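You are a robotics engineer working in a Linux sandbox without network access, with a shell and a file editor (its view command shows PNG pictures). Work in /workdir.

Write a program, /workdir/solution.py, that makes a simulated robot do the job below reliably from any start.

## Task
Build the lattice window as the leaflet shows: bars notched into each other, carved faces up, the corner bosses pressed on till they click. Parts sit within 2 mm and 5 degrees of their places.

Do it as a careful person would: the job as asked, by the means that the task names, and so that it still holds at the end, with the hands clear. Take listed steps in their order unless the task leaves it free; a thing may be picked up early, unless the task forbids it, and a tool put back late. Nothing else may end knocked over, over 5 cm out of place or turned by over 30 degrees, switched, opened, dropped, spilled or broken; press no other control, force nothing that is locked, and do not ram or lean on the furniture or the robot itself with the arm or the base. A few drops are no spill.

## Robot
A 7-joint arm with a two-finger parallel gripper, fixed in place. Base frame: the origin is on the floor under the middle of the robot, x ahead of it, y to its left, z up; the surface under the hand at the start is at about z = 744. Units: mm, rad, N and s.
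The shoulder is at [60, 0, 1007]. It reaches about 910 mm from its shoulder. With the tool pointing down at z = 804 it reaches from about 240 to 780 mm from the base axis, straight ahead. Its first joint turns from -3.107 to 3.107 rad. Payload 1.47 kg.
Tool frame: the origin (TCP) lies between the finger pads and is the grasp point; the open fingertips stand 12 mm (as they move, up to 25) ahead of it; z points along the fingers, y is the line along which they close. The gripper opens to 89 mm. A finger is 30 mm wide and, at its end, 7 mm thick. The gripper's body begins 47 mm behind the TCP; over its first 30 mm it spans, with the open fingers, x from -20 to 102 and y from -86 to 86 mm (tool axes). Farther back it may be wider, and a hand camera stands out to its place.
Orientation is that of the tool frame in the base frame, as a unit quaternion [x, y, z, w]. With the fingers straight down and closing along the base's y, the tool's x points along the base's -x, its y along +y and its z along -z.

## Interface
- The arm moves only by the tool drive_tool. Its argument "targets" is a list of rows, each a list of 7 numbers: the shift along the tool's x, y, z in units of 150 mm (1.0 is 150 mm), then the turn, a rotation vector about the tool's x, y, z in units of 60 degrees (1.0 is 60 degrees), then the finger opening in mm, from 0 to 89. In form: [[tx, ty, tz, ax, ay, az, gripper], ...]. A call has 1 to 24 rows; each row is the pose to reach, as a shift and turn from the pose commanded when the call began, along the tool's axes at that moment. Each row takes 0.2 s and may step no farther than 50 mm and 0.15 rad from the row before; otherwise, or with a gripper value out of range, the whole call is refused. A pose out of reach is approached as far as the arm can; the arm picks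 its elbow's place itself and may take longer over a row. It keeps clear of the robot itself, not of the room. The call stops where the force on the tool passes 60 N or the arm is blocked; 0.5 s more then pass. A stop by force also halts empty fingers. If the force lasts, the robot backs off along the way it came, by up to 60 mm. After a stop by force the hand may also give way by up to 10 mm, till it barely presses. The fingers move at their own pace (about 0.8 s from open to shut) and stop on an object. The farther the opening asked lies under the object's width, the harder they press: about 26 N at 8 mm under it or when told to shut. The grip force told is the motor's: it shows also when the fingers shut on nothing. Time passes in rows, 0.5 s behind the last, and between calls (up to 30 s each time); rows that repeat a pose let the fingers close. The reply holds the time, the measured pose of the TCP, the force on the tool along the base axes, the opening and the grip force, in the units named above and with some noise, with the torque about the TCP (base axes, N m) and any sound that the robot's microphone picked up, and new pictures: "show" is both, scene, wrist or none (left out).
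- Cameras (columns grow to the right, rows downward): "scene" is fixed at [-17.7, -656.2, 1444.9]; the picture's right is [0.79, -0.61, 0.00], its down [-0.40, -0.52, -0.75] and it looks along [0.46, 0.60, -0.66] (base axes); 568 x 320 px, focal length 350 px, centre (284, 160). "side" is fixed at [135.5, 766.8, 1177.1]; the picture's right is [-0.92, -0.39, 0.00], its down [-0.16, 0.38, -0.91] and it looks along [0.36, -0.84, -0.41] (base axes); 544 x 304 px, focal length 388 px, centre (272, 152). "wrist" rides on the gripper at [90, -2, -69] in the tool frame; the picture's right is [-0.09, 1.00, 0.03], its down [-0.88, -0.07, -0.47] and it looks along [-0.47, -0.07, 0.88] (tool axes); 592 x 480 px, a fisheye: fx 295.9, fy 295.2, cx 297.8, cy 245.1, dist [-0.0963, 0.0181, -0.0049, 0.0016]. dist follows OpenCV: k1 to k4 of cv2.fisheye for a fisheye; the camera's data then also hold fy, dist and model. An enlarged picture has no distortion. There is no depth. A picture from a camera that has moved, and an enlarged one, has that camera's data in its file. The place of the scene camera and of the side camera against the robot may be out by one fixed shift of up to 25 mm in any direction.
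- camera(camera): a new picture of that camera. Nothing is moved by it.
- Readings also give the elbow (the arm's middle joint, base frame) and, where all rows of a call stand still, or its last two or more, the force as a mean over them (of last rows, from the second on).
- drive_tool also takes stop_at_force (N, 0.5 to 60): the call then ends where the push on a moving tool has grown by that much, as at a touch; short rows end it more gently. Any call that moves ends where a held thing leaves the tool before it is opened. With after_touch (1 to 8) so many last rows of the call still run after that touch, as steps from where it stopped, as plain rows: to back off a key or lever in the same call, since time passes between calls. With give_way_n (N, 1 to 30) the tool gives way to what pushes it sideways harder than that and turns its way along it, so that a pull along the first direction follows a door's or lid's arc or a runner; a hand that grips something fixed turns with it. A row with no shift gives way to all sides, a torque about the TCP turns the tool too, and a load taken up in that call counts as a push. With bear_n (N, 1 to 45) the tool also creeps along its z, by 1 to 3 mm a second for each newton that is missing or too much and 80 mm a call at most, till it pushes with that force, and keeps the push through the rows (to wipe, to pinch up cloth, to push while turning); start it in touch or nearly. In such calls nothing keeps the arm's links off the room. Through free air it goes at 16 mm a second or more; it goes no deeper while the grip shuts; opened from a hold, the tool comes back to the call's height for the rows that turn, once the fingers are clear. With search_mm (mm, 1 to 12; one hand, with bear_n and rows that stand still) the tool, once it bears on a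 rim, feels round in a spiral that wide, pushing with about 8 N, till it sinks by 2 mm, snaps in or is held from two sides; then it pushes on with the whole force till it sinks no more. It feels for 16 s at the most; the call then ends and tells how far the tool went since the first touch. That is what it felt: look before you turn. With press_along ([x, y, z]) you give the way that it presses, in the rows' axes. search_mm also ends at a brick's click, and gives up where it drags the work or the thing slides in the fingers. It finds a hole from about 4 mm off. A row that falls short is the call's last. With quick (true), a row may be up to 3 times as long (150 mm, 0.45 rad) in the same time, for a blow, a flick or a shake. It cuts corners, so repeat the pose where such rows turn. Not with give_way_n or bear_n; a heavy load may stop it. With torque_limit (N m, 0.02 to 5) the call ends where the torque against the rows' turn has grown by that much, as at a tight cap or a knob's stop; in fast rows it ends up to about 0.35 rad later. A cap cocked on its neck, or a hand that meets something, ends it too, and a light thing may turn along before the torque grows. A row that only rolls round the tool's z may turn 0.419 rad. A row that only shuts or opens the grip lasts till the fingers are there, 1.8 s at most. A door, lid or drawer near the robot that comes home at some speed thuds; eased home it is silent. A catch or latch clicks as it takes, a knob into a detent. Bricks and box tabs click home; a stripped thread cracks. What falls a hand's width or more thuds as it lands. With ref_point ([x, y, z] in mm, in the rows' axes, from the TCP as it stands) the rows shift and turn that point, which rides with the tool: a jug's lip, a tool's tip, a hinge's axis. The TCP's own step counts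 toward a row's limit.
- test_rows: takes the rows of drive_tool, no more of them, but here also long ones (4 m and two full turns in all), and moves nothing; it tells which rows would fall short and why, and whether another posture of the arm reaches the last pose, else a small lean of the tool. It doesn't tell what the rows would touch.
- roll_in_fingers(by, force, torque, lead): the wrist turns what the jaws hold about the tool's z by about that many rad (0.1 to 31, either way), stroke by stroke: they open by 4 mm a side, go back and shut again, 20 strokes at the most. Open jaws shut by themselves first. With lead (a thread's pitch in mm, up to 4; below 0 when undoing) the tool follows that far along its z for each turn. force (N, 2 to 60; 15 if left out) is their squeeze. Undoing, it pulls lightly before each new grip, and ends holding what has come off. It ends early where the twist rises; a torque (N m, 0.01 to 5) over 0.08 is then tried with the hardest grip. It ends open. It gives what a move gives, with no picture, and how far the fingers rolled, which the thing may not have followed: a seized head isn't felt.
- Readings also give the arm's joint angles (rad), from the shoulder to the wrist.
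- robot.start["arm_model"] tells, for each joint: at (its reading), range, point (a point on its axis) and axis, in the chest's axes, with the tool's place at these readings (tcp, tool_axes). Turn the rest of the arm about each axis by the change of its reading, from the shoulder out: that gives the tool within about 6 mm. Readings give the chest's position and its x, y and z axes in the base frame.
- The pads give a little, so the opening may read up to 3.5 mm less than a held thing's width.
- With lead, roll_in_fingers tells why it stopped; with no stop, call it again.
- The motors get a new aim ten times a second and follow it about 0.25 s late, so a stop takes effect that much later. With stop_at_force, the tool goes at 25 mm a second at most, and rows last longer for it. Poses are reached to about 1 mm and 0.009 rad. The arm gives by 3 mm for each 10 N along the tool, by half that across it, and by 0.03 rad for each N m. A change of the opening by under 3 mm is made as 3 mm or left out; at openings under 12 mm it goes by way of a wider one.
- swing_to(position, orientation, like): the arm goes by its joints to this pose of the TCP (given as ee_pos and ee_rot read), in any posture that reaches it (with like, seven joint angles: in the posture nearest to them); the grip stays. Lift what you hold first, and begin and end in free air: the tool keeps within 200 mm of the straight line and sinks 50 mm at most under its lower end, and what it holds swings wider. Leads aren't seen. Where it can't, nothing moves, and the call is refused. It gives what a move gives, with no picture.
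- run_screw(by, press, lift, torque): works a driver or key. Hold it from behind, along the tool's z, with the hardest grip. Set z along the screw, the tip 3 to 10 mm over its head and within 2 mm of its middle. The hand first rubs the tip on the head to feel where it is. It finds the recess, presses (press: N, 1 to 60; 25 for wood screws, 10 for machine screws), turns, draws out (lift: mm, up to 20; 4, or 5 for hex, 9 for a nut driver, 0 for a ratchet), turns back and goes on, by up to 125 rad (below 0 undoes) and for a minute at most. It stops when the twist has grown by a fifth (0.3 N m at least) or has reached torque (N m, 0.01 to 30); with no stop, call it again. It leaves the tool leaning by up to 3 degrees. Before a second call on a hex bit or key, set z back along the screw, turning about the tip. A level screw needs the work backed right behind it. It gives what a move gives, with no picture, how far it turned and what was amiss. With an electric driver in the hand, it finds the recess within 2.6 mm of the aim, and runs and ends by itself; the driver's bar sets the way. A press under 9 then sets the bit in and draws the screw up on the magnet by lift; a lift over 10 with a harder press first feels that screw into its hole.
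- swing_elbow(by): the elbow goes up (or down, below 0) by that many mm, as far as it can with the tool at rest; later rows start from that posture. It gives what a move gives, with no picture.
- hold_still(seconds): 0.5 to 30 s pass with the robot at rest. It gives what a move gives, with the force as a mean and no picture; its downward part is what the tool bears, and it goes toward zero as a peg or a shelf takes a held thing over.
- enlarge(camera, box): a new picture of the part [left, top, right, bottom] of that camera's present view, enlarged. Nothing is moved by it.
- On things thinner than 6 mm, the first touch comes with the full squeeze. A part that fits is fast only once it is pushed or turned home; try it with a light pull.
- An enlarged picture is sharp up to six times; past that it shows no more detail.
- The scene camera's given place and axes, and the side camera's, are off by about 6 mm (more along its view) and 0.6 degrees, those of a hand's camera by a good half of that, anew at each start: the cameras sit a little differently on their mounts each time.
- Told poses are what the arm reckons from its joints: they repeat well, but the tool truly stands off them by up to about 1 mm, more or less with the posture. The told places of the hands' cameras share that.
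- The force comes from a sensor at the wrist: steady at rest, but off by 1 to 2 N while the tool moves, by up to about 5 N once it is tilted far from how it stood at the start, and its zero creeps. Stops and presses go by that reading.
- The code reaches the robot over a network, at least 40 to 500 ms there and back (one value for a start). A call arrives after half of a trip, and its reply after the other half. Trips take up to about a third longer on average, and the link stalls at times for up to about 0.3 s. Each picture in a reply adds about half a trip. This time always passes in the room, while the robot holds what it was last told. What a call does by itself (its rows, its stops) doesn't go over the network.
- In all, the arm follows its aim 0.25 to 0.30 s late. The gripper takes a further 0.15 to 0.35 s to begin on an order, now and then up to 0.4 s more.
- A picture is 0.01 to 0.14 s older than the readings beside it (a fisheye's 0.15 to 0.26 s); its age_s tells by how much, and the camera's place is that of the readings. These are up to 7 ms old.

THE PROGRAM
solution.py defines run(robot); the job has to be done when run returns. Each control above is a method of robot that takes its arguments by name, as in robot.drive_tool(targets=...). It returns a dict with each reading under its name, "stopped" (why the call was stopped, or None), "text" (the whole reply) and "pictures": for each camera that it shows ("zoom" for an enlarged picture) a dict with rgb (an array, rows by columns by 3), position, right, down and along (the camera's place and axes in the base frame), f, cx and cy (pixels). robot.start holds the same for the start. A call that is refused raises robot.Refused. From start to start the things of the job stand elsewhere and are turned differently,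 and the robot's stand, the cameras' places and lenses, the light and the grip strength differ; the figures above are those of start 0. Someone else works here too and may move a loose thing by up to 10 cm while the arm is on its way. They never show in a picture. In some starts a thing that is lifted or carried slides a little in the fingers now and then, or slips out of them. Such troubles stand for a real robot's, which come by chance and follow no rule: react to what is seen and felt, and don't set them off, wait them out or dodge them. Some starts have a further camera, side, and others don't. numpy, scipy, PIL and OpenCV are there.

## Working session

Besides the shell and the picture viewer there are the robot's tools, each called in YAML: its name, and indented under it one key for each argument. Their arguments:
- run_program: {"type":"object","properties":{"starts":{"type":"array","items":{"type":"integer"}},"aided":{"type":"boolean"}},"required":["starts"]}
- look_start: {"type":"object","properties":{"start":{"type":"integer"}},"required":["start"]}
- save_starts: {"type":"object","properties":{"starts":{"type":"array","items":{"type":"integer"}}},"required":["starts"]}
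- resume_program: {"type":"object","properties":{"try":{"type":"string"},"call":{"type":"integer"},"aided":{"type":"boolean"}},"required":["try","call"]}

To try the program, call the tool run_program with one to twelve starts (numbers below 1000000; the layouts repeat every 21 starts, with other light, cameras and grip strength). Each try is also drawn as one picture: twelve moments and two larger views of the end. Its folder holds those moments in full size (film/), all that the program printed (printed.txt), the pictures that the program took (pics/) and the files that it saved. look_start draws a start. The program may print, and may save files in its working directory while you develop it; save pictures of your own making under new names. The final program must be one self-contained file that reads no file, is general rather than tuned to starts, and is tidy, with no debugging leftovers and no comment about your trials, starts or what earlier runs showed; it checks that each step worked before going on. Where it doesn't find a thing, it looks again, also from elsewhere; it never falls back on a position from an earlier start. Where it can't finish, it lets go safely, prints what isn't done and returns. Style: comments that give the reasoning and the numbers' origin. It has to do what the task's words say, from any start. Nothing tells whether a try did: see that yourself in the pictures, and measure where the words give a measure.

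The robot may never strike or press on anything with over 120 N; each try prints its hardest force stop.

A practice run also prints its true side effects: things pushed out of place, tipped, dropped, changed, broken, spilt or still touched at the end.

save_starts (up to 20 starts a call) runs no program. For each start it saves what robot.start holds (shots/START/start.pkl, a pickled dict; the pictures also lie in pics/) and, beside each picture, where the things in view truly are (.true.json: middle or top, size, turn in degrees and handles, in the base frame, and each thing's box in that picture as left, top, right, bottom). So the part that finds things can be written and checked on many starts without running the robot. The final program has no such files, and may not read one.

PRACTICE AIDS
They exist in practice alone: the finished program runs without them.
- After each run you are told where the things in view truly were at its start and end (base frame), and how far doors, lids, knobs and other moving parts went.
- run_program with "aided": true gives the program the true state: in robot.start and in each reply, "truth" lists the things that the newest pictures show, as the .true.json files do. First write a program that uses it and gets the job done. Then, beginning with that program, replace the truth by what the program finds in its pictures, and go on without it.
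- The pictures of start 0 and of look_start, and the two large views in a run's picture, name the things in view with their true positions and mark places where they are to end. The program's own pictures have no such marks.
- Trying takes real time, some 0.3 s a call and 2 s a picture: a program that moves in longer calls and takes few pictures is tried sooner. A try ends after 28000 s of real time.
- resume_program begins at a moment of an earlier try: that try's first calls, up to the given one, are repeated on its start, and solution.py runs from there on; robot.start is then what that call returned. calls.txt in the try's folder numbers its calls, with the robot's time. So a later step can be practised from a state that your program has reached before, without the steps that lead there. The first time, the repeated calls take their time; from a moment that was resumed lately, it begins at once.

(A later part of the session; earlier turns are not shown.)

run_program:
  starts: [0]

```text
start 0: the program ran to its end; ended at 258 s after 250 calls; force stops 0; side effects: none; picture: runs/007_start0/film.png
truly, at the start (base frame, mm): dark lattice bar middle [369.0, 274.0, 752.0], turned -107.0 degrees; pale lattice bar middle [432.0, 257.0, 752.0], turned 87.0 degrees; dark lattice bar middle [556.0, 108.0, 752.0], turned 8.0 degrees; pale lattice bar middle [507.0, 264.0, 752.0], turned -88.0 degrees; dark lattice bar middle [551.0, 304.0, 752.0], turned 88.0 degrees; pale lattice bar middle [474.0, 234.0, 752.0], turned -86.0 degrees; dark lattice bar middle [745.0, 235.0, 752.0], turned -43.0 degrees; pale lattice bar middle [661.0, 228.0, 752.0], turned -73.0 degrees; side moulding middle [331.0, -368.0, 750.0], turned 84.0 degrees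; cross moulding middle [388.0, -378.0, 750.0], turned -103.0 degrees; side moulding middle [464.0, -333.0, 750.0], turned -101.0 degrees; cross moulding middle [504.0, -371.0, 750.0], turned -99.0 degrees; peacock crest middle [566.0, -452.0, 751.0], turned -179.0 degrees; corner boss middle [524.0, -507.0, 752.0], turned 175.0 degrees; corner boss middle [687.0, -31.0, 752.0], turned 81.0 degrees; corner boss middle [612.0, -311.0, 752.0], turned -23.0 degrees
truly, at the end (base frame, mm): dark lattice bar middle [369.0, 274.0, 752.0], turned -107.0 degrees; pale lattice bar middle [432.0, 257.0, 752.0], turned 87.0 degrees; dark lattice bar middle [556.0, 108.0, 752.0], turned 8.0 degrees; pale lattice bar middle [507.0, 264.0, 752.0], turned -88.0 degrees; dark lattice bar middle [551.0, 304.0, 752.0], turned 88.0 degrees; pale lattice bar middle [474.0, 234.0, 752.0], turned -86.0 degrees; dark lattice bar middle [745.0, 235.0, 752.0], turned -43.0 degrees; pale lattice bar middle [661.0, 228.0, 752.0], turned -73.0 degrees; side moulding middle [331.0, -368.0, 750.0], turned 84.0 degrees; cross moulding middle [388.0, -378.0, 750.0], turned -103.0 degrees; side moulding middle [464.0, -333.0, 750.0], turned -101.0 degrees; cross moulding middle [504.0, -371.0, 750.0], turned -99.0 degrees; peacock crest middle [566.0, -452.0, 751.0], turned -179.0 degrees; corner boss middle [524.0, -507.0, 752.0], turned 175.0 degrees; corner boss middle [687.0, -31.0, 752.0], turned 81.0 degrees; corner boss middle [612.0, -311.0, 752.0], turned -23.0 degrees
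  0.14  0.03  2.32 -0.01  0.67 -1.19]
SETBACK not there
pick pale bar [ 5.53 -3.47 -2.67  0.   -0.   -0.  ] 0.39 [ 0.41  0.14  0.03  2.32 -0.01  0.67 -1.19]
SETBACK not there
pick crest [-0.31 -2.77  0.37 -0.   -0.    0.01] 0.21 [-0.26  0.9  -0.67  1.32  0.57  1.11  0.56]
SETBACK not there
pick side moulding [ 8.29  2.34 -1.34 -0.    0.   -0.01] 0.17 [ 0.21  0.17 -1.08  2.41  0.24  0.67  0.61]
SETBACK not there
pick side moulding [ 5.56  2.44 -0.84 -0.    0.   -0.01] 0.17 [ 0.21  0.17 -1.08  2.41  0.24  0.67  0.61]
SETBACK not there
pick boss [-4.12 -0.16  0.02  0.   -0.   -0.  ] 0.16 [-0.06  0.73 -0.14  1.43  0.11  0.98 -1.82]
SETBACK not there
pick boss [-2.6   0.33  0.06 -0.   -0.    0.  ] 0.12 [-0.07  0.73 -0.13  1.44  0.11  0.98 -1.82]
SETBACK not there
pick boss [-3.97 -0.    0.04 -0.   -0.    0.  ] 0.18 [-0.04  0.73 -0.16  1.44  0.13  0.98 -1.84]
SETBACK not there
pick boss [-3.94  0.29  0.1  -0.   -0.    0.  ] 0.18 [-0.04  0.73 -0.16  1.44  0.13  0.98 -1.83]
SETBACK not there
```

```bash
cd /workdir; cat runs/007_start0/printed.txt | head -120
```

```text
frame [468.   -64.09 739.4 ] 0.789023320322217
  cal [-1.74  1.41  0.64] 0.9
  cal [ 1.26 -1.18  0.28] 0.88
  cal [5.35 1.95 1.03] 0.93
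  cal [ 4.78 -1.36  1.95] 0.91
  cal [-1.32 -0.87  1.49] 0.83
  cal [-0.06  4.92  0.02] 0.9
  cal [2.79 5.72 0.75] 0.87
  cal [-1.37  5.09  2.11] 0.91
calibrated [469.58 -65.5  747.6 ] -1.6301346763932103 0.7986902603552098 [ 2.55 -1.42 61.19 -0.   -0.   -0.  ] [0.16 0.08 0.17]
touch -3.2940410088561975 [-0.1  0.   0. ]
  spot cross moulding [ 372.52 -368.99] 0.69 -> cross moulding [ 373.45 -366.47  750.88] [0.25 0.41]
  spot pale bar [ 420.12 -197.29] 0.72 -> pale bar [ 423.6  -196.62  750.81] [0.25 0.19]
  spot cross moulding [ 471.12 -362.19] 0.65 -> cross moulding [ 471.75 -361.05  751.85] [0.33 0.48]
  spot pale bar [ 336.82 -351.99] 0.67 -> dark bar [ 337.46 -364.18  750.7 ] [0.41 0.25]
  spot pale bar [ 457.52 -374.09] 0.66 -> pale bar [ 462.27 -364.27  750.28] [0.22 0.22]
  spot side moulding [ 437.12 -329.89] 0.63 -> side moulding [ 437.34 -332.65  752.58] [0.4  0.35]
  spot side moulding [ 324.92 -358.79] 0.62 -> side moulding [ 324.32 -361.82  754.12] [0.55 0.23]
  spot pale bar [ 428.62 -319.69] 0.64 -> pale bar [ 432.31 -317.02  750.31] [0.34 0.24]
  spot pale bar [ 364.02 -357.09] 0.63 -> dark bar [ 362.21 -354.74  750.7 ] [0.31 0.14]
  spot cross moulding [ 430.32 -192.19] 0.57 -> cross moulding [ 437.91 -189.37  749.59] [0.16 0.2 ]
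  spot pale bar [ 384.42 -360.49] 0.58 -> dark bar [ 385.35 -363.86  750.69] [0.46 0.21]
  spot crest [ 525.52 -430.19] 0.69 -> crest [ 526.24 -431.28  750.28] [0.29]
  spot cross moulding [ 343.62 -163.29] 0.4 -> side moulding [ 345.42 -153.49  750.11] [0.34 0.33]
  spot boss [ 483.02 -476.09] 0.74 -> boss [ 487.52 -476.69  750.3 ] [0.38]
  spot boss [ 341.92 -200.69] 0.59 -> boss [ 342.14 -196.77  750.29] [0.36]
  spot boss [ 418.42 -404.69] 0.51 -> boss [ 420.85 -407.17  750.35] [0.28]
  spot boss [ 460.92 -438.69] 0.45 -> boss [ 463.4  -436.99  750.33] [0.16]
  spot boss [ 341.92 -181.99] 0.45 -> boss [ 342.42 -185.58  750.36] [0.38]
  spot boss [ 454.12 -260.19] 0.43 -> boss [ 451.95 -256.19  750.28] [0.24]
  spot pale bar [ 357.02 -322.65] 0.81 -> pale bar [ 353.76 -331.34  750.8 ] [0.27 0.25]
  spot pale bar [ 443.72 -167.95] 0.76 -> dark bar [ 455.48 -168.03  750.73] [0.34 0.19]
  spot pale bar [ 406.32 -337.95] 0.73 -> pale bar [ 404.91 -334.1   750.96] [0.26 0.24]
  spot cross moulding [ 489.62 -339.65] 0.68 -> cross moulding [ 489.35 -340.91  751.25] [0.32 0.42]
  spot side moulding [ 455.62 -307.35] 0.63 -> side moulding [ 456.56 -305.31  753.72] [0.6  0.23]
  spot pale bar [ 503.22 -332.85] 0.62 -> dark bar [ 501.69 -327.17  750.54] [0.41 0.23]
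  spot boss [ 579.72 -288.65] 0.81 -> boss [ 582.67 -289.27  750.36] [0.53]
  spot boss [640.92 -55.75] 0.52 -> boss [643.74 -50.97 750.29] [0.29]
  spot boss [520.22 -21.75] 0.47 -> boss [519.92 -18.98 750.28] [0.33]
  spot boss [ 479.42 -416.15] 0.46 -> boss [ 479.71 -416.61  750.29] [0.23]
  spot boss [ 408.02 -269.95] 0.46 -> boss [ 411.31 -274.28  750.23] [0.28]
  spot boss [ 355.32 -261.45] 0.46 -> boss [ 351.04 -260.42  750.3 ] [0.38]
  spot boss [ 357.02 -173.05] 0.45 -> boss [ 354.02 -171.22  750.33] [0.27]
  spot pale bar [439.83 215.94] 0.86 -> pale bar [438.41 227.35 751.08] [0.4  0.31]
  spot pale bar [475.53 207.44] 0.74 -> pale bar [474.97 202.32 750.54] [0.43 0.33]
  spot pale bar [543.53  88.44] 0.7 -> dark bar [541.72  88.62 750.75] [0.32 0.19]
  spot pale bar [589.43 -81.56] 0.67 -> dark bar [590.52 -72.38 750.63] [0.39 0.2 ]
  spot dark bar [497.63 190.44] 0.46 -> pale bar [498.48 200.11 753.36] [0.58 0.63]
  spot cross moulding [438.13 219.34] 0.43 -> side moulding [440.94 220.5  748.91] [0.23 0.21]
  spot cross moulding [463.63 207.44] 0.41 -> side moulding [466.12 201.18 748.55] [0.29 0.19]
  spot boss [648.93 -22.06] 0.72 -> boss [651.57 -21.89 750.36] [0.49]
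  spot boss [370.13  47.64] 0.46 -> boss [368.96  48.05 750.31] [0.26]
  spot boss [533.33 192.14] 0.44 -> boss [531.51 195.23 750.3 ] [0.22]
  spot boss [475.53 134.34] 0.43 -> boss [474.65 139.45 750.28] [0.22]
  spot pale bar [479.76  61.41] 0.84 -> pale bar [480.29  59.07 750.38] [0.25 0.16]
  spot pale bar [377.76 258.61] 0.77 -> dark bar [377.84 261.8  750.71] [0.35 0.19]
  spot pale bar [432.16 248.41] 0.76 -> pale bar [429.43 243.6  751.49] [0.33 0.39]
  spot pale bar [461.06 229.71] 0.65 -> pale bar [460.96 231.43 753.68] [0.75 0.77]
  spot pale bar [612.36 224.61] 0.64 -> pale bar [615.09 223.89 750.85] [0.33 0.3 ]
  spot pale bar [532.46 131.11] 0.62 -> dark bar [529.54 129.46 750.82] [0.32 0.2 ]
  spot pale bar [515.46 294.31] 0.61 -> dark bar [518.43 293.77 750.72] [0.3  0.13]
  spot cross moulding [376.06 260.31] 0.49 -> cross moulding [375.48 267.92 748.74] [0.12 0.18]
  spot cross moulding [471.26  64.81] 0.44 -> cross moulding [472.94  64.27 749.16] [0.13 0.17]
  spot cross moulding [430.46 251.81] 0.44 -> side moulding [427.82 256.42 748.61] [0.27 0.18]
  spot cross moulding [530.76 127.71] 0.44 -> side moulding [540.88 126.74 748.83] [0.16 0.1 ]
  spot cross moulding [360.76   8.71] 0.42 -> side moulding [358.88  12.02 748.58] [0.4  0.31]
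  spot boss [523.96 222.91] 0.44 -> boss [522.26 225.3  750.28] [0.19]
  spot boss [362.46  68.21] 0.44 -> boss [362.29  65.65 750.27] [0.21]
  spot boss [525.66 262.01] 0.43 -> boss [524.18 263.55 750.24] [0.3]
  spot boss [369.26  83.51] 0.4 -> boss [365.27  80.09 750.29] [0.27]
  spot pale bar [310.37 423.02] 0.8 -> dark bar [310.13 424.8  750.58] [0.58 0.27]
  spot pale bar [295.07 178.22] 0.73 -> dark bar [295.4  177.09 750.68] [0.54 0.38]
  spot pale bar [403.87 256.42] 0.71 -> dark bar [404.29 263.37 749.73] [0.69 0.5 ]
  spot pale bar [432.77 254.72] 0.57 -> pale bar [435.85 248.89 750.72] [0.24 0.26]
  spot pale bar [390.27 266.62] 0.56 -> pale bar [394.2  276.13 750.72] [0.19 0.1 ]
  spot dark bar [351.17 281.92] 0.47 -> dark bar [351.4  284.36 750.91] [0.75 0.34]
  spot cross moulding [296.77 249.62] 0.38 -> side moulding [294.26 254.59 749.72] [0.21 0.16]
  spot crest [308.67 562.42] 0.38 -> crest [308.49 566.55 749.94] [0.21]
  spot boss [312.07 574.32] 0.49 -> boss [313.42 575.28 750.23] [0.38]
  spot boss [303.57 545.42] 0.47 -> boss [301.83 547.99 750.29] [0.35]
  spot boss [465.07 344.82] 0.45 -> boss [462.68 340.55 750.28] [0.19]
  spot boss [505.87 377.12] 0.44 -> boss [508.14 374.19 750.24] [0.25]
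  spot pale bar [355.97 516.19] 0.8 -> dark bar [355.82 519.7  750.62] [0.34 0.17]
  spot pale bar [549.77 730.39] 0.78 -> dark bar [542.3  730.81 750.64] [0.29 0.17]
  spot pale bar [451.17 728.69] 0.71 -> pale bar [463.42 726.32 750.79] [0.22 0.14]
  spot pale bar [517.47 647.09] 0.56 -> pale bar [529.54 646.32 751.65] [0.32 0.34]
  spot cross moulding [349.17 505.99] 0.44 -> side moulding [351.57 495.04 749.33] [0.16 0.14]
  spot crest [418.87 703.19] 0.5 -> crest [420.68 700.84 750.05] [0.2]
  spot boss [502.17 371.69] 0.47 -> boss [497.49 371.43 750.31] [0.23]
  spot boss [410.37 378.49] 0.46 -> boss [409.81 373.97 750.29] [0.27]
  spot boss [616.07 339.39] 0.42 -> boss [617.32 335.56 750.29] [0.32]
  spot boss [473.27 346.19] 0.42 -> boss [475.19 344.18 750.29] [0.23]
  spot boss [372.97 720.19] 0.39 -> boss [372.9  724.72 750.38] [0.47]
  spot boss [446.07 366.59] 0.38 -> boss [447.53 364.23 750.28] [0.2]
  spot pale bar [538.12 270.9 ] 0.88 -> pale bar [537.03 271.72 751.3 ] [0.26 0.22]
  spot pale bar [510.92 247.1 ] 0.88 -> dark bar [509.69 246.2  750.87] [0.27 0.13]
  spot pale bar [669.02 242.  ] 0.79 -> pale bar [665.14 247.41 750.77] [0.45 0.4 ]
  spot pale bar [575.52 301.5 ] 0.78 -> dark bar [575.17 303.42 750.97] [0.29 0.15]
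  spot pale bar [956.32 247.1 ] 0.59 -> pale bar [955.25 235.7  750.58] [0.21 0.15]
  spot cross moulding [524.52 259.  ] 0.49 -> side moulding [525.36 271.48 748.71] [0.27 0.2 ]
  spot cross moulding [573.82 304.9 ] 0.49 -> cross moulding [571.61 297.97 749.44] [0.12 0.18]
  spot cross moulding [667.32 242.  ] 0.44 -> cross moulding [666.65 242.39 748.89] [0.18 0.19]
  spot cross moulding [740.42 243.7 ] 0.42 -> side moulding [741.62 245.02 749.09] [0.17 0.17]
  spot dark bar [733.62 245.4 ] 0.42 -> dark bar [733.79 245.05 750.98] [0.68 0.28]
  spot boss [776.12 371.2 ] 0.77 -> boss [776.88 374.91 750.38] [0.52]
  spot crest [762.52 371.2 ] 0.52 -> crest [761.55 371.72 749.8 ] [0.18]
  spot crest [476.92 393.3 ] 0.4 -> crest [476.83 392.97 749.79] [0.18]
  spot boss [633.32  75.4 ] 0.41 -> boss [633.46  71.26 750.28] [0.25]
  spot boss [475.22 359.3 ] 0.4 -> boss [474.03 362.59 750.29] [0.2]
  spot boss [565.32 304.9 ] 0.39 -> boss [564.46 305.01 750.3 ] [0.28]
  spot boss [480.32 405.2 ] 0.39 -> boss [476.33 407.68 750.3 ] [0.24]
  spot pale bar [628.4  -13.43] 0.87 -> dark bar [626.94 -26.73 750.94] [0.48 0.22]
  spot pale bar [594.4  -76.33] 0.8 -> dark bar [596.54 -65.77 750.28] [0.43 0.25]
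  spot pale bar [ 630.1  -101.83] 0.76 -> dark bar [632.74 -98.97 750.84] [0.33 0.21]
  spot pale bar [681.1  193.97] 0.76 -> dark bar [681.37 188.86 750.53] [0.52 0.4 ]
  spot cross moulding [625.   -54.23] 0.6 -> cross moulding [622.44 -56.76 751.33] [0.24 0.27]
  spot cross moulding [679.4  193.97] 0.47 -> cross moulding [677.63 199.66 748.93] [0.2 0.2]
  spot cross moulding [744.   195.67] 0.46 -> cross moulding [744.67 198.37 748.91] [0.12 0.16]
  spot boss [696.4  -21.93] 0.77 -> boss [694.2  -22.59 750.43] [0.62]
  spot crest [601.2  180.37] 0.42 -> crest [600.29 180.16 749.99] [0.16]
```

```bash
cd /workdir; cat build.sh; wc -l src/*.py dev/*.py; cat src/10_geom.py src/20_parts.py
```

```text
#!/bin/sh
cd /workdir; cat src/[0-9]*.py "$@" > solution.py; cat src/[0-9]*.py > dev/sol.py; python3 -m py_compile solution.py; rm -rf __pycache__
   189 src/10_geom.py
   104 src/20_parts.py
   176 src/30_vision.py
   118 src/35_search.py
   184 src/40_arm.py
   149 src/50_bench.py
   278 src/60_job.py
    46 dev/ba.py
    74 dev/dims.py
    53 dev/dims0.py
    49 dev/lib0.py
     7 dev/mont.py
    25 dev/off.py
  1198 dev/sol.py
    13 dev/t1.py
    15 dev/t2.py
    11 dev/t3.py
    15 dev/t4.py
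    12 dev/tail1.py
    10 dev/tail_dbg.py
    15 dev/tail_survey.py
    29 dev/util.py
  2770 total
import functools
import itertools

import cv2
import numpy as np
from scipy import ndimage
from scipy.spatial.transform import Rotation


# ----------------------------------------------------------------------------
# Poses (4 x 4 matrices, mm)
# ----------------------------------------------------------------------------

def shift(x=0.0, y=0.0, z=0.0):
    pose = np.eye(4)
    pose[:3, 3] = x, y, z
    return pose


def turn(x=0.0, y=0.0, z=0.0):
    pose = np.eye(4)
    pose[:3, :3] = cv2.Rodrigues(np.array([x, y, z], float))[0]
    return pose


def inverse(pose):
    back = np.eye(4)
    back[:3, :3] = pose[:3, :3].T
    back[:3, 3] = -pose[:3, 3] @ pose[:3, :3]
    return back


def carry(pose, points):
    return np.asarray(points, float) @ pose[:3, :3].T + pose[:3, 3]


def rotvec(pose):
    return Rotation.from_matrix(pose[:3, :3]).as_rotvec()


def yaw_of(pose):
    return np.arctan2(pose[1, 0], pose[0, 0])


def wrap(angle, period=2 * np.pi):
    return (angle + period / 2) % period - period / 2


def unit(vectors):
    return vectors / (np.linalg.norm(vectors, axis=-1, keepdims=True) + 1e-12)


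def nudged(pose, step):
    """The pose shifted and turned by six numbers along its own axes."""
    return pose @ shift(*step[:3]) @ turn(*step[3:6])


def offset(pose, other):
    """The six numbers that nudge the first pose into the other."""
    between = inverse(pose) @ other
    return np.r_[between[:3, 3], rotvec(between)]


# ----------------------------------------------------------------------------
# Shapes: convex solids with their edges, and what is painted on them
# ----------------------------------------------------------------------------

EDGE_STEP = 2.0  # mm between the points at which an edge is looked for
BEVEL = 0.15  # corners are eased, so they show this far (mm) inside the sharp outline


def edge_points(a, b, face, other_face, kind, bright=(0, 0, 0), width=np.inf):
    """Rows of point, direction, both face normals, brighter side, length, kind and width."""
    length = np.linalg.norm(b - a)
    count = max(1, int(length / EDGE_STEP + 0.37))
    return [np.r_[a + (b - a) * (k + 0.5) / count, (b - a) / length, face, other_face,
                  bright, length / count, kind, width] for k in range(count)]


CREASE, ROUNDED, PAINT = 0, 1, 2


class Solid:
    """A convex body, given as a stack of (outline, height), outlines anticlockwise."""

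    def __init__(self, layers, kind=CREASE):
        self.rings = np.array([[(x, y, z) for x, y in outline] for outline, z in layers], float)
        self.kind = kind
        along = np.roll(self.rings, -1, 1) - self.rings
        self.sides = unit(np.cross(along[:-1], np.diff(self.rings, axis=0)))
        self.normals = np.vstack([self.sides.reshape(-1, 3), [0, 0, -1], [0, 0, 1]])
        self.corners = self.rings.reshape(-1, 3)
        self.limits = (self.corners @ self.normals.T).max(0)
        self.middle = self.corners.mean(0)
        self.radius = np.linalg.norm(self.corners - self.middle, axis=1).max()

    def edges(self):
        layers, count = self.rings.shape[:2]
        rows = []
        for i, k in itertools.product(range(layers), range(count)):
            below = self.sides[i - 1, k] if i else (0, 0, -1)
            above = self.sides[i, k] if i < layers - 1 else (0, 0, 1)
            here = self.rings[i, k]
            rows += edge_points(here, self.rings[i, (k + 1) % count], below, above, self.kind)
            if i < layers - 1:
                rows += edge_points(here, self.rings[i + 1, k], self.sides[i, k - 1], above,
                                    self.kind)
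        return np.array(rows)

    def gap(self, points):
        """About how far each point lies outside (below 0: inside)."""
        return (points @ self.normals.T - self.limits).max(-1)

    def hides(self, points, rays):
        """Which of the rays, from the points to the eye, pass through the body."""
        hidden = np.zeros(len(points), bool)
        to_middle = self.middle - points
        near = (to_middle ** 2).sum(1) - (to_middle * rays).sum(1) ** 2 < self.radius ** 2
        if near.any():
            rate = rays[near] @ self.normals.T + 1e-9
            meet = (self.limits - 0.02 - points[near] @ self.normals.T) / rate
            enter = np.where(rate < 0, meet, 0).max(1)
            hidden[near] = np.maximum(enter, 0) < np.where(rate > 0, meet, np.inf).min(1)
        return hidden


class Shape:
    """A rigid thing. Its origin is in the middle of its underside, x runs along it."""

    def __init__(self, solids, paint=(), scale=1.0):
        self.solids, self.scale = solids, scale
        rows = list(paint)
        for solid in solids:
            edges = solid.edges()
            for other in solids:  # a seam between two solids is no edge
                if other is not solid:
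                    edges = edges[other.gap(edges[:, :3]) > 0.05]
            rows += list(edges)
        self.edges = np.array(rows)

    @property
    def corners(self):
        return np.vstack([solid.corners for solid in self.solids]) * self.scale

    @property
    def size(self):
        return np.ptp(self.corners, axis=0)

    def gap(self, pose, points):
        local = carry(inverse(pose), points) / self.scale
        return np.min([solid.gap(local) for solid in self.solids], 0) * self.scale

    def hides(self, pose, points, eye):
        local = carry(inverse(pose), points)
        rays = unit(carry(inverse(pose), eye) - local)
        return np.any([solid.hides(local / self.scale, rays) for solid in self.solids], 0)


def rectangle(x0, x1, y0, y1):
    (x0, x1), (y0, y1) = sorted((x0, x1)), sorted((y0, y1))
    return [(x0, y0), (x1, y0), (x1, y1), (x0, y1)]


def oval(x, y, a, b, count=12):
    """A polygon whose sides touch the ellipse at their middles."""
    angles = (np.arange(count) + 0.5) * 2 * np.pi / count
    grow = 1 / np.cos(np.pi / count)
    return list(zip(x + a * grow * np.cos(angles), y + b * grow * np.sin(angles)))


def prism(outline, z0, z1):
    return Solid([(outline, z0), (outline, z1)])


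def block(x0, x1, y0, y1, z0, z1):
    return prism(rectangle(x0, x1, y0, y1), z0, z1)


def turned(x, y, profile, count):
    return Solid([(oval(x, y, r, r, count), z) for r, z in profile], ROUNDED)


def patch(outline, z, tone):
    """A painted patch on an upper face; tone 1 is lighter than the face, -1 darker, 0 either."""
    ring = np.array([(x, y, z) for x, y in outline], float)
    rows, up, width = [], (0, 0, 1), np.ptp(outline, axis=0).min()
    for a, b in zip(ring, np.roll(ring, -1, 0)):
        rows += edge_points(a, b, up, up, PAINT, tone * unit(np.cross(up, b - a)), width)
    return rows


# ----------------------------------------------------------------------------
# The kit. Sizes are in mm, measured in rectified close-ups, for a kit whose
# mouldings are 200 long. The kit at hand is this one times a common scale,
# which is measured on its frame.
# ----------------------------------------------------------------------------

DARK, PALE, SIDE, CROSS = "dark bar", "pale bar", "side moulding", "cross moulding"
CREST, BOSS, FRAME = "crest", "boss", "frame"
SLOTS = (-48, -16, 16, 48)  # middles of the frame's slots and of the bars' notches
SLOT_FLOOR, FRAME_TOP, MOULDING_TOP = 8, 24, 36
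PIN, PIN_TOP = 88, 44  # the corner pins stand at (+-PIN, +-PIN)
PEG_X, PEG_Y, PEG_TOP = 16, 120, 34  # the crest's two pegs on the lintel
PAINT_RISE = 0.3  # the carving shows this far over its face


def carving(half_length, count, half_width, line, y, z, tone):
    """A carved band: two lines, and between them rings and diamonds by turns from both ends."""
    pitch, z, rows = 2 * half_length / count, z + PAINT_RISE, []
    for side in (-1, 1):
        middle = y + side * half_width
        rows += patch(rectangle(-half_length, half_length, middle - line / 2, middle + line / 2),
                      z, tone)
        for k in range(count // 2):
            x, a, b = side * (half_length - (k + 0.5) * pitch), 0.42 * pitch, 0.7 * half_width
            diamond = [(x + a, y), (x, y + b), (x - a, y), (x, y - b)]
            rows += patch(diamond if k % 2 else oval(x, y, 0.7 * a, 0.85 * b), z, tone)
    return rows


def teeth(half_length):
    """The stretches between the four notches, which are 11 wide."""
    ends = [-half_length] + [x + side for x in SLOTS for side in (-5.5, 5.5)] + [half_length]
    return list(zip(ends[::2], ends[1::2]))


def frame_shape():
    """x runs along the lintel, y from the sill to the lintel."""
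    inner, slot_end, outer, top = 75, 87.7, 104, FRAME_TOP
    solids = [prism([(-127.7, outer), (127.7, outer), (139.8, 137.9), (-139.8, 137.9)], 0, top),
              prism([(116, -outer), (-116, -outer), (-127.7, -123.9), (127.7, -123.9)], 0, top)]
    for s in (-1, 1):
        solids += [block(s * slot_end, s * outer, -slot_end, slot_end, 0, top),
                   block(-outer, outer, s * slot_end, s * outer, 0, top),
                   block(s * inner, s * slot_end, -inner, inner, 0, SLOT_FLOOR),
                   block(-slot_end, slot_end, s * inner, s * slot_end, 0, SLOT_FLOOR),
                   turned(s * PEG_X, PEG_Y, [(2.95, top), (2.95, PEG_TOP - 1), (2, PEG_TOP)], 16)]
        solids += [block(s * inner, s * slot_end, a, b, SLOT_FLOOR, top) for a, b in teeth(inner)]
        solids += [block(a, b, s * inner, s * slot_end, SLOT_FLOOR, top)
                   for a, b in teeth(slot_end)]
        solids += [turned(s * PIN, y, [(2.95, top), (2.95, PIN_TOP - 2.4), (1.8, PIN_TOP)], 16)
                   for y in (-PIN, PIN)]
    return Shape(solids, carving(125, 16, 6.38, 1.5, 121, top, 1)
                 + carving(113, 14, 6.38, 1.5, -114, top, 1))


def crest_shape():
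    """The tip points along y. The peacock has a body and a fan of eleven eyes."""
    half, z = [(28, -24), (28, -2.1), (22.1, 10.9)], 14 + PAINT_RISE
    paint = patch(oval(0, -12.6, 4.5, 7.65), z, 0)
    for angle in np.linspace(-1.42, 1.42, 11):
        paint += patch(oval(19.05 * np.sin(angle), 22.6 * np.cos(angle) - 11.46, 2.1, 2.1, 8), z, 0)
    return Shape([prism(half + [(0, 24)] + [(-x, y) for x, y in half[::-1]], 0, 14)], paint)


def kit_shapes():
    def holes(z):
        return patch(oval(-PIN, 0, 3.8, 3.8), z, -1) + patch(oval(PIN, 0, 3.8, 3.8), z, -1)

    return {
        FRAME: frame_shape(),
        DARK: Shape([block(-87, 87, -5, 5, 0, 8)]
                    + [block(a, b, -5, 5, 8, 16) for a, b in teeth(87)]),
        PALE: Shape([block(-87, 87, -5, 5, 8, 16)]
                    + [block(a, b, -5, 5, 0, 8) for a, b in teeth(87)],
                    carving(84, 20, 3.39, 0.9, 0, 16, -1)),
        SIDE: Shape([block(-100, 100, -12, 12, 0, 6), block(-75.5, 75.5, -12, 12, 6, 12)],
                    carving(73, 8, 7.66, 1.45, 0, 12, 1) + holes(6)),
        CROSS: Shape([block(-100, 100, -12, 12, 6, 12), block(-75.5, 75.5, -12, 12, 0, 6)],
                     carving(73, 8, 7.66, 1.45, 0, 12, -1) + holes(12)),
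        CREST: crest_shape(),
        BOSS: Shape([turned(0, 0, [(10.93, 0), (10.93, 9), (7.9, 13.1), (3.5, 15)], 32)]),
    }


def tip_reach(opening):
    """How far the fingertips stand ahead of the TCP.

    They swing on links; this arc was fitted to touches of the bench at seven openings.
    """
    return np.sqrt(53 ** 2 - ((opening - 19) / 2) ** 2) - 27.9


@functools.lru_cache(maxsize=None)
def hand_shape(opening):
    """Boxes round the fingers and the gripper's body, in the tool frame."""
    tip, half = tip_reach(opening), opening / 2
    solids = [block(-40, 40, -60, 60, -60, -47)]
    for s in (-1, 1):
        solids += [block(-16, 16, s * (half - 0.5), s * (half + 8), tip - 15, tip + 0.5),
                   block(-17, 17, s * (half - 0.5), s * (half + 15), tip - 45, tip - 15),
                   block(-20, 20, s * (half - 0.5), s * (half + 35), -47, tip - 45)]
    return Shape(solids)
```

```bash
cd /workdir; cat src/30_vision.py src/35_search.py
```

```text
# ----------------------------------------------------------------------------
# Pictures, and fitting a shape to the edges in them
# ----------------------------------------------------------------------------

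def sample(image, pixels):
    pixels = np.asarray(pixels, np.float32)
    return cv2.remap(image, pixels[..., 0], pixels[..., 1], cv2.INTER_LINEAR)


def told_pose(picture):
    pose = shift(*picture["position"])
    axes = np.column_stack([picture["right"], picture["down"], picture["along"]])
    pose[:3, :3] = Rotation.from_matrix(axes).as_matrix()
    return pose


class View:
    """An enlarged (so undistorted) picture of the wrist camera."""

    def __init__(self, picture, tool, mount, opening):
        self.rgb = np.asarray(picture["rgb"], np.uint8)
        self.f = picture["f"]
        self.centre = np.array([picture["cx"], picture["cy"]]) - 0.5  # to pixel indices
        self.tool, self.mount = tool, mount
        self.hand = hand_shape(round(opening))
        smooth = cv2.GaussianBlur(self.rgb.astype(np.float32), (0, 0), 0.8)
        self.light = cv2.blur(smooth.mean(2), (9, 9))
        self.slope_u = cv2.Scharr(smooth, -1, 1, 0, scale=1 / 32)
        self.slope_v = cv2.Scharr(smooth, -1, 0, 1, scale=1 / 32)
        self.grain = float(np.median(np.linalg.norm(self.slope_u[::3, ::3], axis=2)
                                     + np.linalg.norm(self.slope_v[::3, ::3], axis=2))) / 2

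    @property
    def camera(self):
        return self.tool @ self.mount

    @property
    def eye(self):
        return self.camera[:3, 3]

    def project(self, points):
        local = carry(inverse(self.camera), points)
        return self.centre + self.f * local[..., :2] / np.maximum(local[..., 2:], 1e-3)

    def rays(self, pixels):
        flat = (np.asarray(pixels, float) - self.centre) / self.f
        return np.concatenate([flat, np.ones_like(flat[..., :1])], -1) @ self.camera[:3, :3].T

    def holds(self, pixels, margin=3):
        last = np.array(self.rgb.shape[1::-1]) - 1
        return ((pixels > margin) & (pixels < last - margin)).all(-1)

    def free(self):
        """A mask of the pixels that the hand doesn't cover."""
        mask = np.ones(self.rgb.shape[:2], np.float32)
        for solid in self.hand.solids:
            outline = np.clip(self.project(carry(self.tool, solid.corners)), -2e4, 2e4)
            cv2.fillConvexPoly(mask, cv2.convexHull(outline.astype(np.int32)), 0)
        return mask


def visible_edges(shape, pose, view, others=()):
    """The rows of the shape's edges that the view shows, with the others in the way."""
    edges = shape.edges
    sight = carry(inverse(pose), view.eye) - edges[:, :3] * shape.scale
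    facing = np.column_stack([(unit(sight) * edges[:, k:k + 3]).sum(1) for k in (6, 9)])
    keep = (facing.max(1) > 0) & ((edges[:, 16] != ROUNDED) | (facing.min(1) <= 0))
    sharpness = facing.max(1) * view.f / np.linalg.norm(sight, axis=1)  # px per mm of the face
    keep &= (edges[:, 16] != PAINT) | ((facing[:, 0] > 0.3) & (sharpness > 1.5 / edges[:, 17]))
    keep &= np.abs((unit(sight) * edges[:, 3:6]).sum(1)) < 0.9  # not seen end on
    # A wall of some 10 mm that shows as under 2 px merges its two edges: use the nearer one.
    keep &= (edges[:, 16] != CREASE) | (sharpness > 0.2)
    points = carry(pose, edges[:, :3] * shape.scale)
    keep &= view.holds(view.project(points))
    for other, place in [(shape, pose), (view.hand, view.tool), *others]:
        keep[keep] = ~other.hides(place, points[keep], view.eye)
    edges = edges[keep]
    edges[:, :3] -= BEVEL * (edges[:, 6:9] + edges[:, 9:12]) * (edges[:, 16:17] == CREASE)
    return edges


def drawn(edges, scale, pose, view):
    """The edges' points, pixels, directions in the picture and signs of their slopes."""
    points = carry(pose, edges[:, :3] * scale)
    pixels = view.project(points)
    along = unit(view.project(points + edges[:, 3:6] @ pose[:3, :3].T) - pixels)
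    across = along[:, ::-1] * (1, -1)
    brighter = view.project(points + edges[:, 12:15] @ pose[:3, :3].T) - pixels
    return points, pixels, along, across, np.sign((brighter * across).sum(1).round(6))


def match_edges(edges, scale, pose, view, reach):
    """Looks up to `reach` px across each edge point for the picture's edge.

    Returns the points, the normals of the planes through the eye and the found
    edges (in px per mm), the misses in px and how clear each edge is (0 to 1).
    """
    points, pixels, along, across, sign = drawn(edges, scale, pose, view)
    steps = np.arange(-np.ceil(reach) - 1, np.ceil(reach) + 2)
    line = pixels[:, None] + steps[:, None] * across[:, None]
    slope_u, slope_v = (sum(sample(slope, line + k * along[:, None]) for k in (-1.5, 0, 1.5)) / 3
                        for slope in (view.slope_u, view.slope_v))
    crossing = slope_u * across[:, :1, None] + slope_v * across[:, 1:, None]
    lengthwise = slope_u * along[:, :1, None] + slope_v * along[:, 1:, None]
    strength = np.linalg.norm(crossing, axis=2)
    fits = strength > 2 * np.linalg.norm(lengthwise, axis=2)
    fits &= crossing.sum(2) * sign[:, None] >= 0
    left, middle, right = strength[:, :-2], strength[:, 1:-1], strength[:, 2:]
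    # The wood's figure and the camera's grain make slopes of about this size.
    floor = 1.5 * view.grain + 0.02 * sample(view.light, pixels[:, None])
    clear = middle ** 2 / (middle ** 2 + floor ** 2)
    clear *= fits[:, 1:-1] & (middle >= left) & (middle > right) & (clear > 0.3)
    best = np.argmax(clear * middle ** 0.25 * np.exp(-(steps[1:-1] / reach) ** 2), axis=1)
    left, middle, right, clear = (values[np.arange(len(best)), best]
                                  for values in (left, middle, right, clear))
    peak = np.clip((right - left) / np.maximum(4 * middle - 2 * left - 2 * right, 1e-6), -1, 1)
    found = pixels + (steps[best + 1] + peak)[:, None] * across
    planes = unit(np.cross(view.rays(found), view.rays(found + along)))
    planes *= np.abs(((view.project(points + planes) - pixels) * across).sum(1))[:, None]
    return points, planes, ((points - view.eye) * planes).sum(1), clear


def edge_equations(edges, scale, pose, view, reach):
    """Weighted linear equations in the pose (6), the scale (1) and the camera's mount (6)."""
    points, planes, miss, clear = match_edges(edges, scale, pose, view, reach)
    own, seen = planes @ pose[:3, :3], planes @ view.camera[:3, :3]
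    rates = np.column_stack([own, np.cross(edges[:, :3] * scale, own), (own * edges[:, :3]).sum(1),
                             -seen, np.cross(seen, carry(inverse(view.camera), points))])
    return rates, miss, clear * edges[:, 15] / EDGE_STEP


def robust_step(rates, miss, weight, spread, prior, drift):
    """The least-squares step with outliers weighted down, drawn toward a prior."""
    step = np.zeros(rates.shape[1])
    for width in (2 * spread, spread, spread, spread):
        trust = weight / (1 + ((miss + rates @ step) / width) ** 2) ** 2 / spread ** 2
        normal = rates.T @ (rates * trust[:, None]) + np.diag(prior ** -2.0)
        step = -np.linalg.solve(normal, rates.T @ (trust * miss) + drift / prior ** 2)
    return step


def agreement(shape, pose, views, others=()):
    """The share of the shape's visible edges that the views bear out (0 to 1)."""
    found, shown = 0.0, 0.0
    for view in views:
        edges = visible_edges(shape, pose, view, others)
        if len(edges):
            _, planes, miss, clear = match_edges(edges, shape.scale, pose, view, 2.5)
            close = np.abs(miss) < 0.6 + 0.12 * np.linalg.norm(planes, axis=1)
            found += (edges[:, 15] * close * np.minimum(clear / 0.6, 1)).sum()
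            shown += edges[:, 15].sum()
    return found / max(shown, 20.0)


def fit(shape, pose, views, freedom, reach=3.0, others=()):
    """Moves the pose until the shape's edges lie on those in the views.

    `freedom` is how far the pose is expected to be off, along and about its
    own axes; `reach` how far (mm) edges are first looked for.
    """
    first, freedom = pose, np.asarray(freedom, float)
    distance = np.mean([np.linalg.norm(pose[:3, 3] - view.eye) for view in views])
    widest = max(reach * views[0].f / distance, 3.0)
    for index, pixels in enumerate([widest, *np.geomspace(widest, 2.5, 6), 2.5]):
        if index % 3 == 0:
            shown = [(visible_edges(shape, pose, view, others), view) for view in views]
        parts = [edge_equations(edges, shape.scale, pose, view, pixels)
                 for edges, view in shown if len(edges)]
        if not parts:
            return first, 0.0
        rates, miss, weight = (np.concatenate(values) for values in zip(*parts))
        pose = nudged(pose, robust_step(rates[:, :6], miss, weight, pixels / 3, freedom,
                                        offset(first, pose)))
    return pose, agreement(shape, pose, views, others)


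# ----------------------------------------------------------------------------
# Finding shapes: edge directions are compared, since the wood of the bench
# may have the very colour of a part
# ----------------------------------------------------------------------------

def direction_field(slope_u, slope_v, floor):
    """Per pixel: the edge's direction without its sign (2 values) and with it (2 values)."""
    uu, vv, uv = (slope_u ** 2).sum(2), (slope_v ** 2).sum(2), (slope_u * slope_v).sum(2)
    energy = uu + vv + floor ** 2
    root = np.sqrt(3 * energy)
    return np.dstack([(uu - vv) / energy, 2 * uv / energy,
                      slope_u.sum(2) / root, slope_v.sum(2) / root])


def direction_weights(across, sign, length):
    """What direction_field should hold at edge points, scaled so that a full match sums to 1."""
    u, v = across.T
    plain = sign == 0
    return np.column_stack([plain * (u * u - v * v), plain * 2 * u * v, sign * u, sign * v]) \
        * (length / length.sum())[:, None]


def steps_grid(*spans):
    """All nudges whose six numbers run over (reach, step); None holds one at zero."""
    axes = [[0.0] if span is None else np.arange(-span[0], span[0] + span[1] / 2, span[1])
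            for span in spans]
    return np.array(list(itertools.product(*axes)))


def best_nudges(shape, pose, view, steps, slack, others=(), count=4):
    """The few distinct nudged poses that match best; `slack` (mm) is the grid's fineness."""
    edges = visible_edges(shape, pose, view, others)
    if len(edges) < 6:
        return [pose]
    edges = edges[::len(edges) // 400 + 1]
    _, _, _, across, sign = drawn(edges, shape.scale, pose, view)
    weights = direction_weights(across, sign, edges[:, 15])
    field = direction_field(view.slope_u, view.slope_v, 1.5 * view.grain + 0.02 * view.light)
    field = cv2.GaussianBlur(field * view.free()[..., None], (0, 0),
                             0.4 * slack * view.f / np.linalg.norm(pose[:3, 3] - view.eye))
    scores = []
    for some in np.array_split(steps, len(steps) // 500 + 1):
        turns = Rotation.from_rotvec(some[:, 3:]).as_matrix()
        points = edges[:, :3] * shape.scale @ turns.transpose(0, 2, 1) + some[:, None, :3]
        scores.append((sample(field, view.project(carry(pose, points))) * weights).sum((1, 2)))
    scores, best = np.concatenate(scores), []
    levers = np.r_[1, 1, 1, [shape.size.max() / 2] * 3]
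    for _ in range(count):
        step = steps[scores.argmax()]
        best.append(nudged(pose, step))
        scores[np.abs((steps - step) * levers).max(1) < 1.6 * slack] = -1
    return best


def plan_points(low, high, cell, z):
    x, y = np.meshgrid(np.arange(low[0], high[0], cell), np.arange(low[1], high[1], cell))
    return np.dstack([x, y, np.full_like(x, z)])


def plan_field(views, points, cell):
    """The direction field of a level plane, each cell taken from the steepest view of it."""
    field = np.zeros(points.shape[:2] + (4,), np.float32)
    steepest = np.zeros(points.shape[:2])
    for view in views:
        pixels = view.project(points)
        shrink = cell * view.f / (view.eye[2] - points[0, 0, 2])
        plan = sample(cv2.GaussianBlur(view.rgb.astype(np.float32), (0, 0), 0.45 * shrink), pixels)
        shown = cv2.erode(sample(view.free(), pixels), np.ones((5, 5))) > 0.99
        steep = unit(view.eye - points)[..., 2] * shown
        slopes = [cv2.Scharr(plan, -1, k, 1 - k, scale=1 / 32) for k in (1, 0)]
        better = steep > steepest
        field[better] = direction_field(*slopes, 2 * view.grain + 0.03 * plan.mean(2))[better]
        steepest[better] = steep[better]
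    return field


def plan_outline(shape, rest, cell):
    """The uppermost edges from straight above: places, normals, signs of slope, lengths."""
    edges = shape.edges[shape.edges[:, 17] > 3 * cell]
    points = carry(rest, edges[:, :3] * shape.scale)
    along, bright = edges[:, 3:6] @ rest[:3, :3].T, edges[:, 12:15] @ rest[:3, :3].T
    facing = np.column_stack([edges[:, k:k + 3] @ rest[2, :3] for k in (6, 9)])
    flat = edges[:, 16] != ROUNDED
    keep = (facing.max(1) > 0.01) & (np.abs(along[:, 2]) < 0.5) & (flat | (facing.min(1) <= 0.01))
    if flat.any():
        keep &= flat & (points[:, 2] > points[flat, 2].max() - 7 * shape.scale)
    across = unit(along[keep, 1::-1] * (1, -1))
    sign = np.sign((bright[keep, :2] * across).sum(1).round(6))
    return points[keep, :2], across, sign, edges[keep, 15]


def plan_matches(field, points, cell, shape, rest, period, count):
    """The best matches of a resting shape in a plan field, as (score, x, y, yaw)."""
    places, across, sign, length = plan_outline(shape, rest, cell)
    radius = np.linalg.norm(places, axis=1).max()
    half = int(radius / cell) + 4
    padded = cv2.copyMakeBorder(cv2.GaussianBlur(field, (0, 0), 0.5), half, half, half, half,
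                                cv2.BORDER_CONSTANT)
    scores = np.full(field.shape[:2], -1, np.float32)
    yaws = np.zeros_like(scores)
    for yaw in np.linspace(0, period, int(period * radius / (2 * cell)) + 1, endpoint=False):
        spin = turn(z=yaw)[:2, :2].T
        cells = np.rint(places @ spin / cell).astype(int) + half
        template = np.zeros((2 * half + 1, 2 * half + 1, 4), np.float32)
        np.add.at(template, (cells[:, 1], cells[:, 0]),
                  direction_weights(across @ spin, sign, length))
        score = cv2.matchTemplate(padded, template, cv2.TM_CCORR)
        yaws[score > scores] = yaw
        scores = np.maximum(scores, score)
    matches, size = [], np.ptp(places, axis=0)
    for _ in range(count):
        at = np.unravel_index(scores.argmax(), scores.shape)
        matches.append((float(scores[at]), *points[at][:2], float(yaws[at])))
        local = np.abs((points[..., :2] - points[at][:2]) @ turn(z=yaws[at])[:2, :2])
        scores[(local < 0.55 * size).all(2)] = -1
    return matches
```

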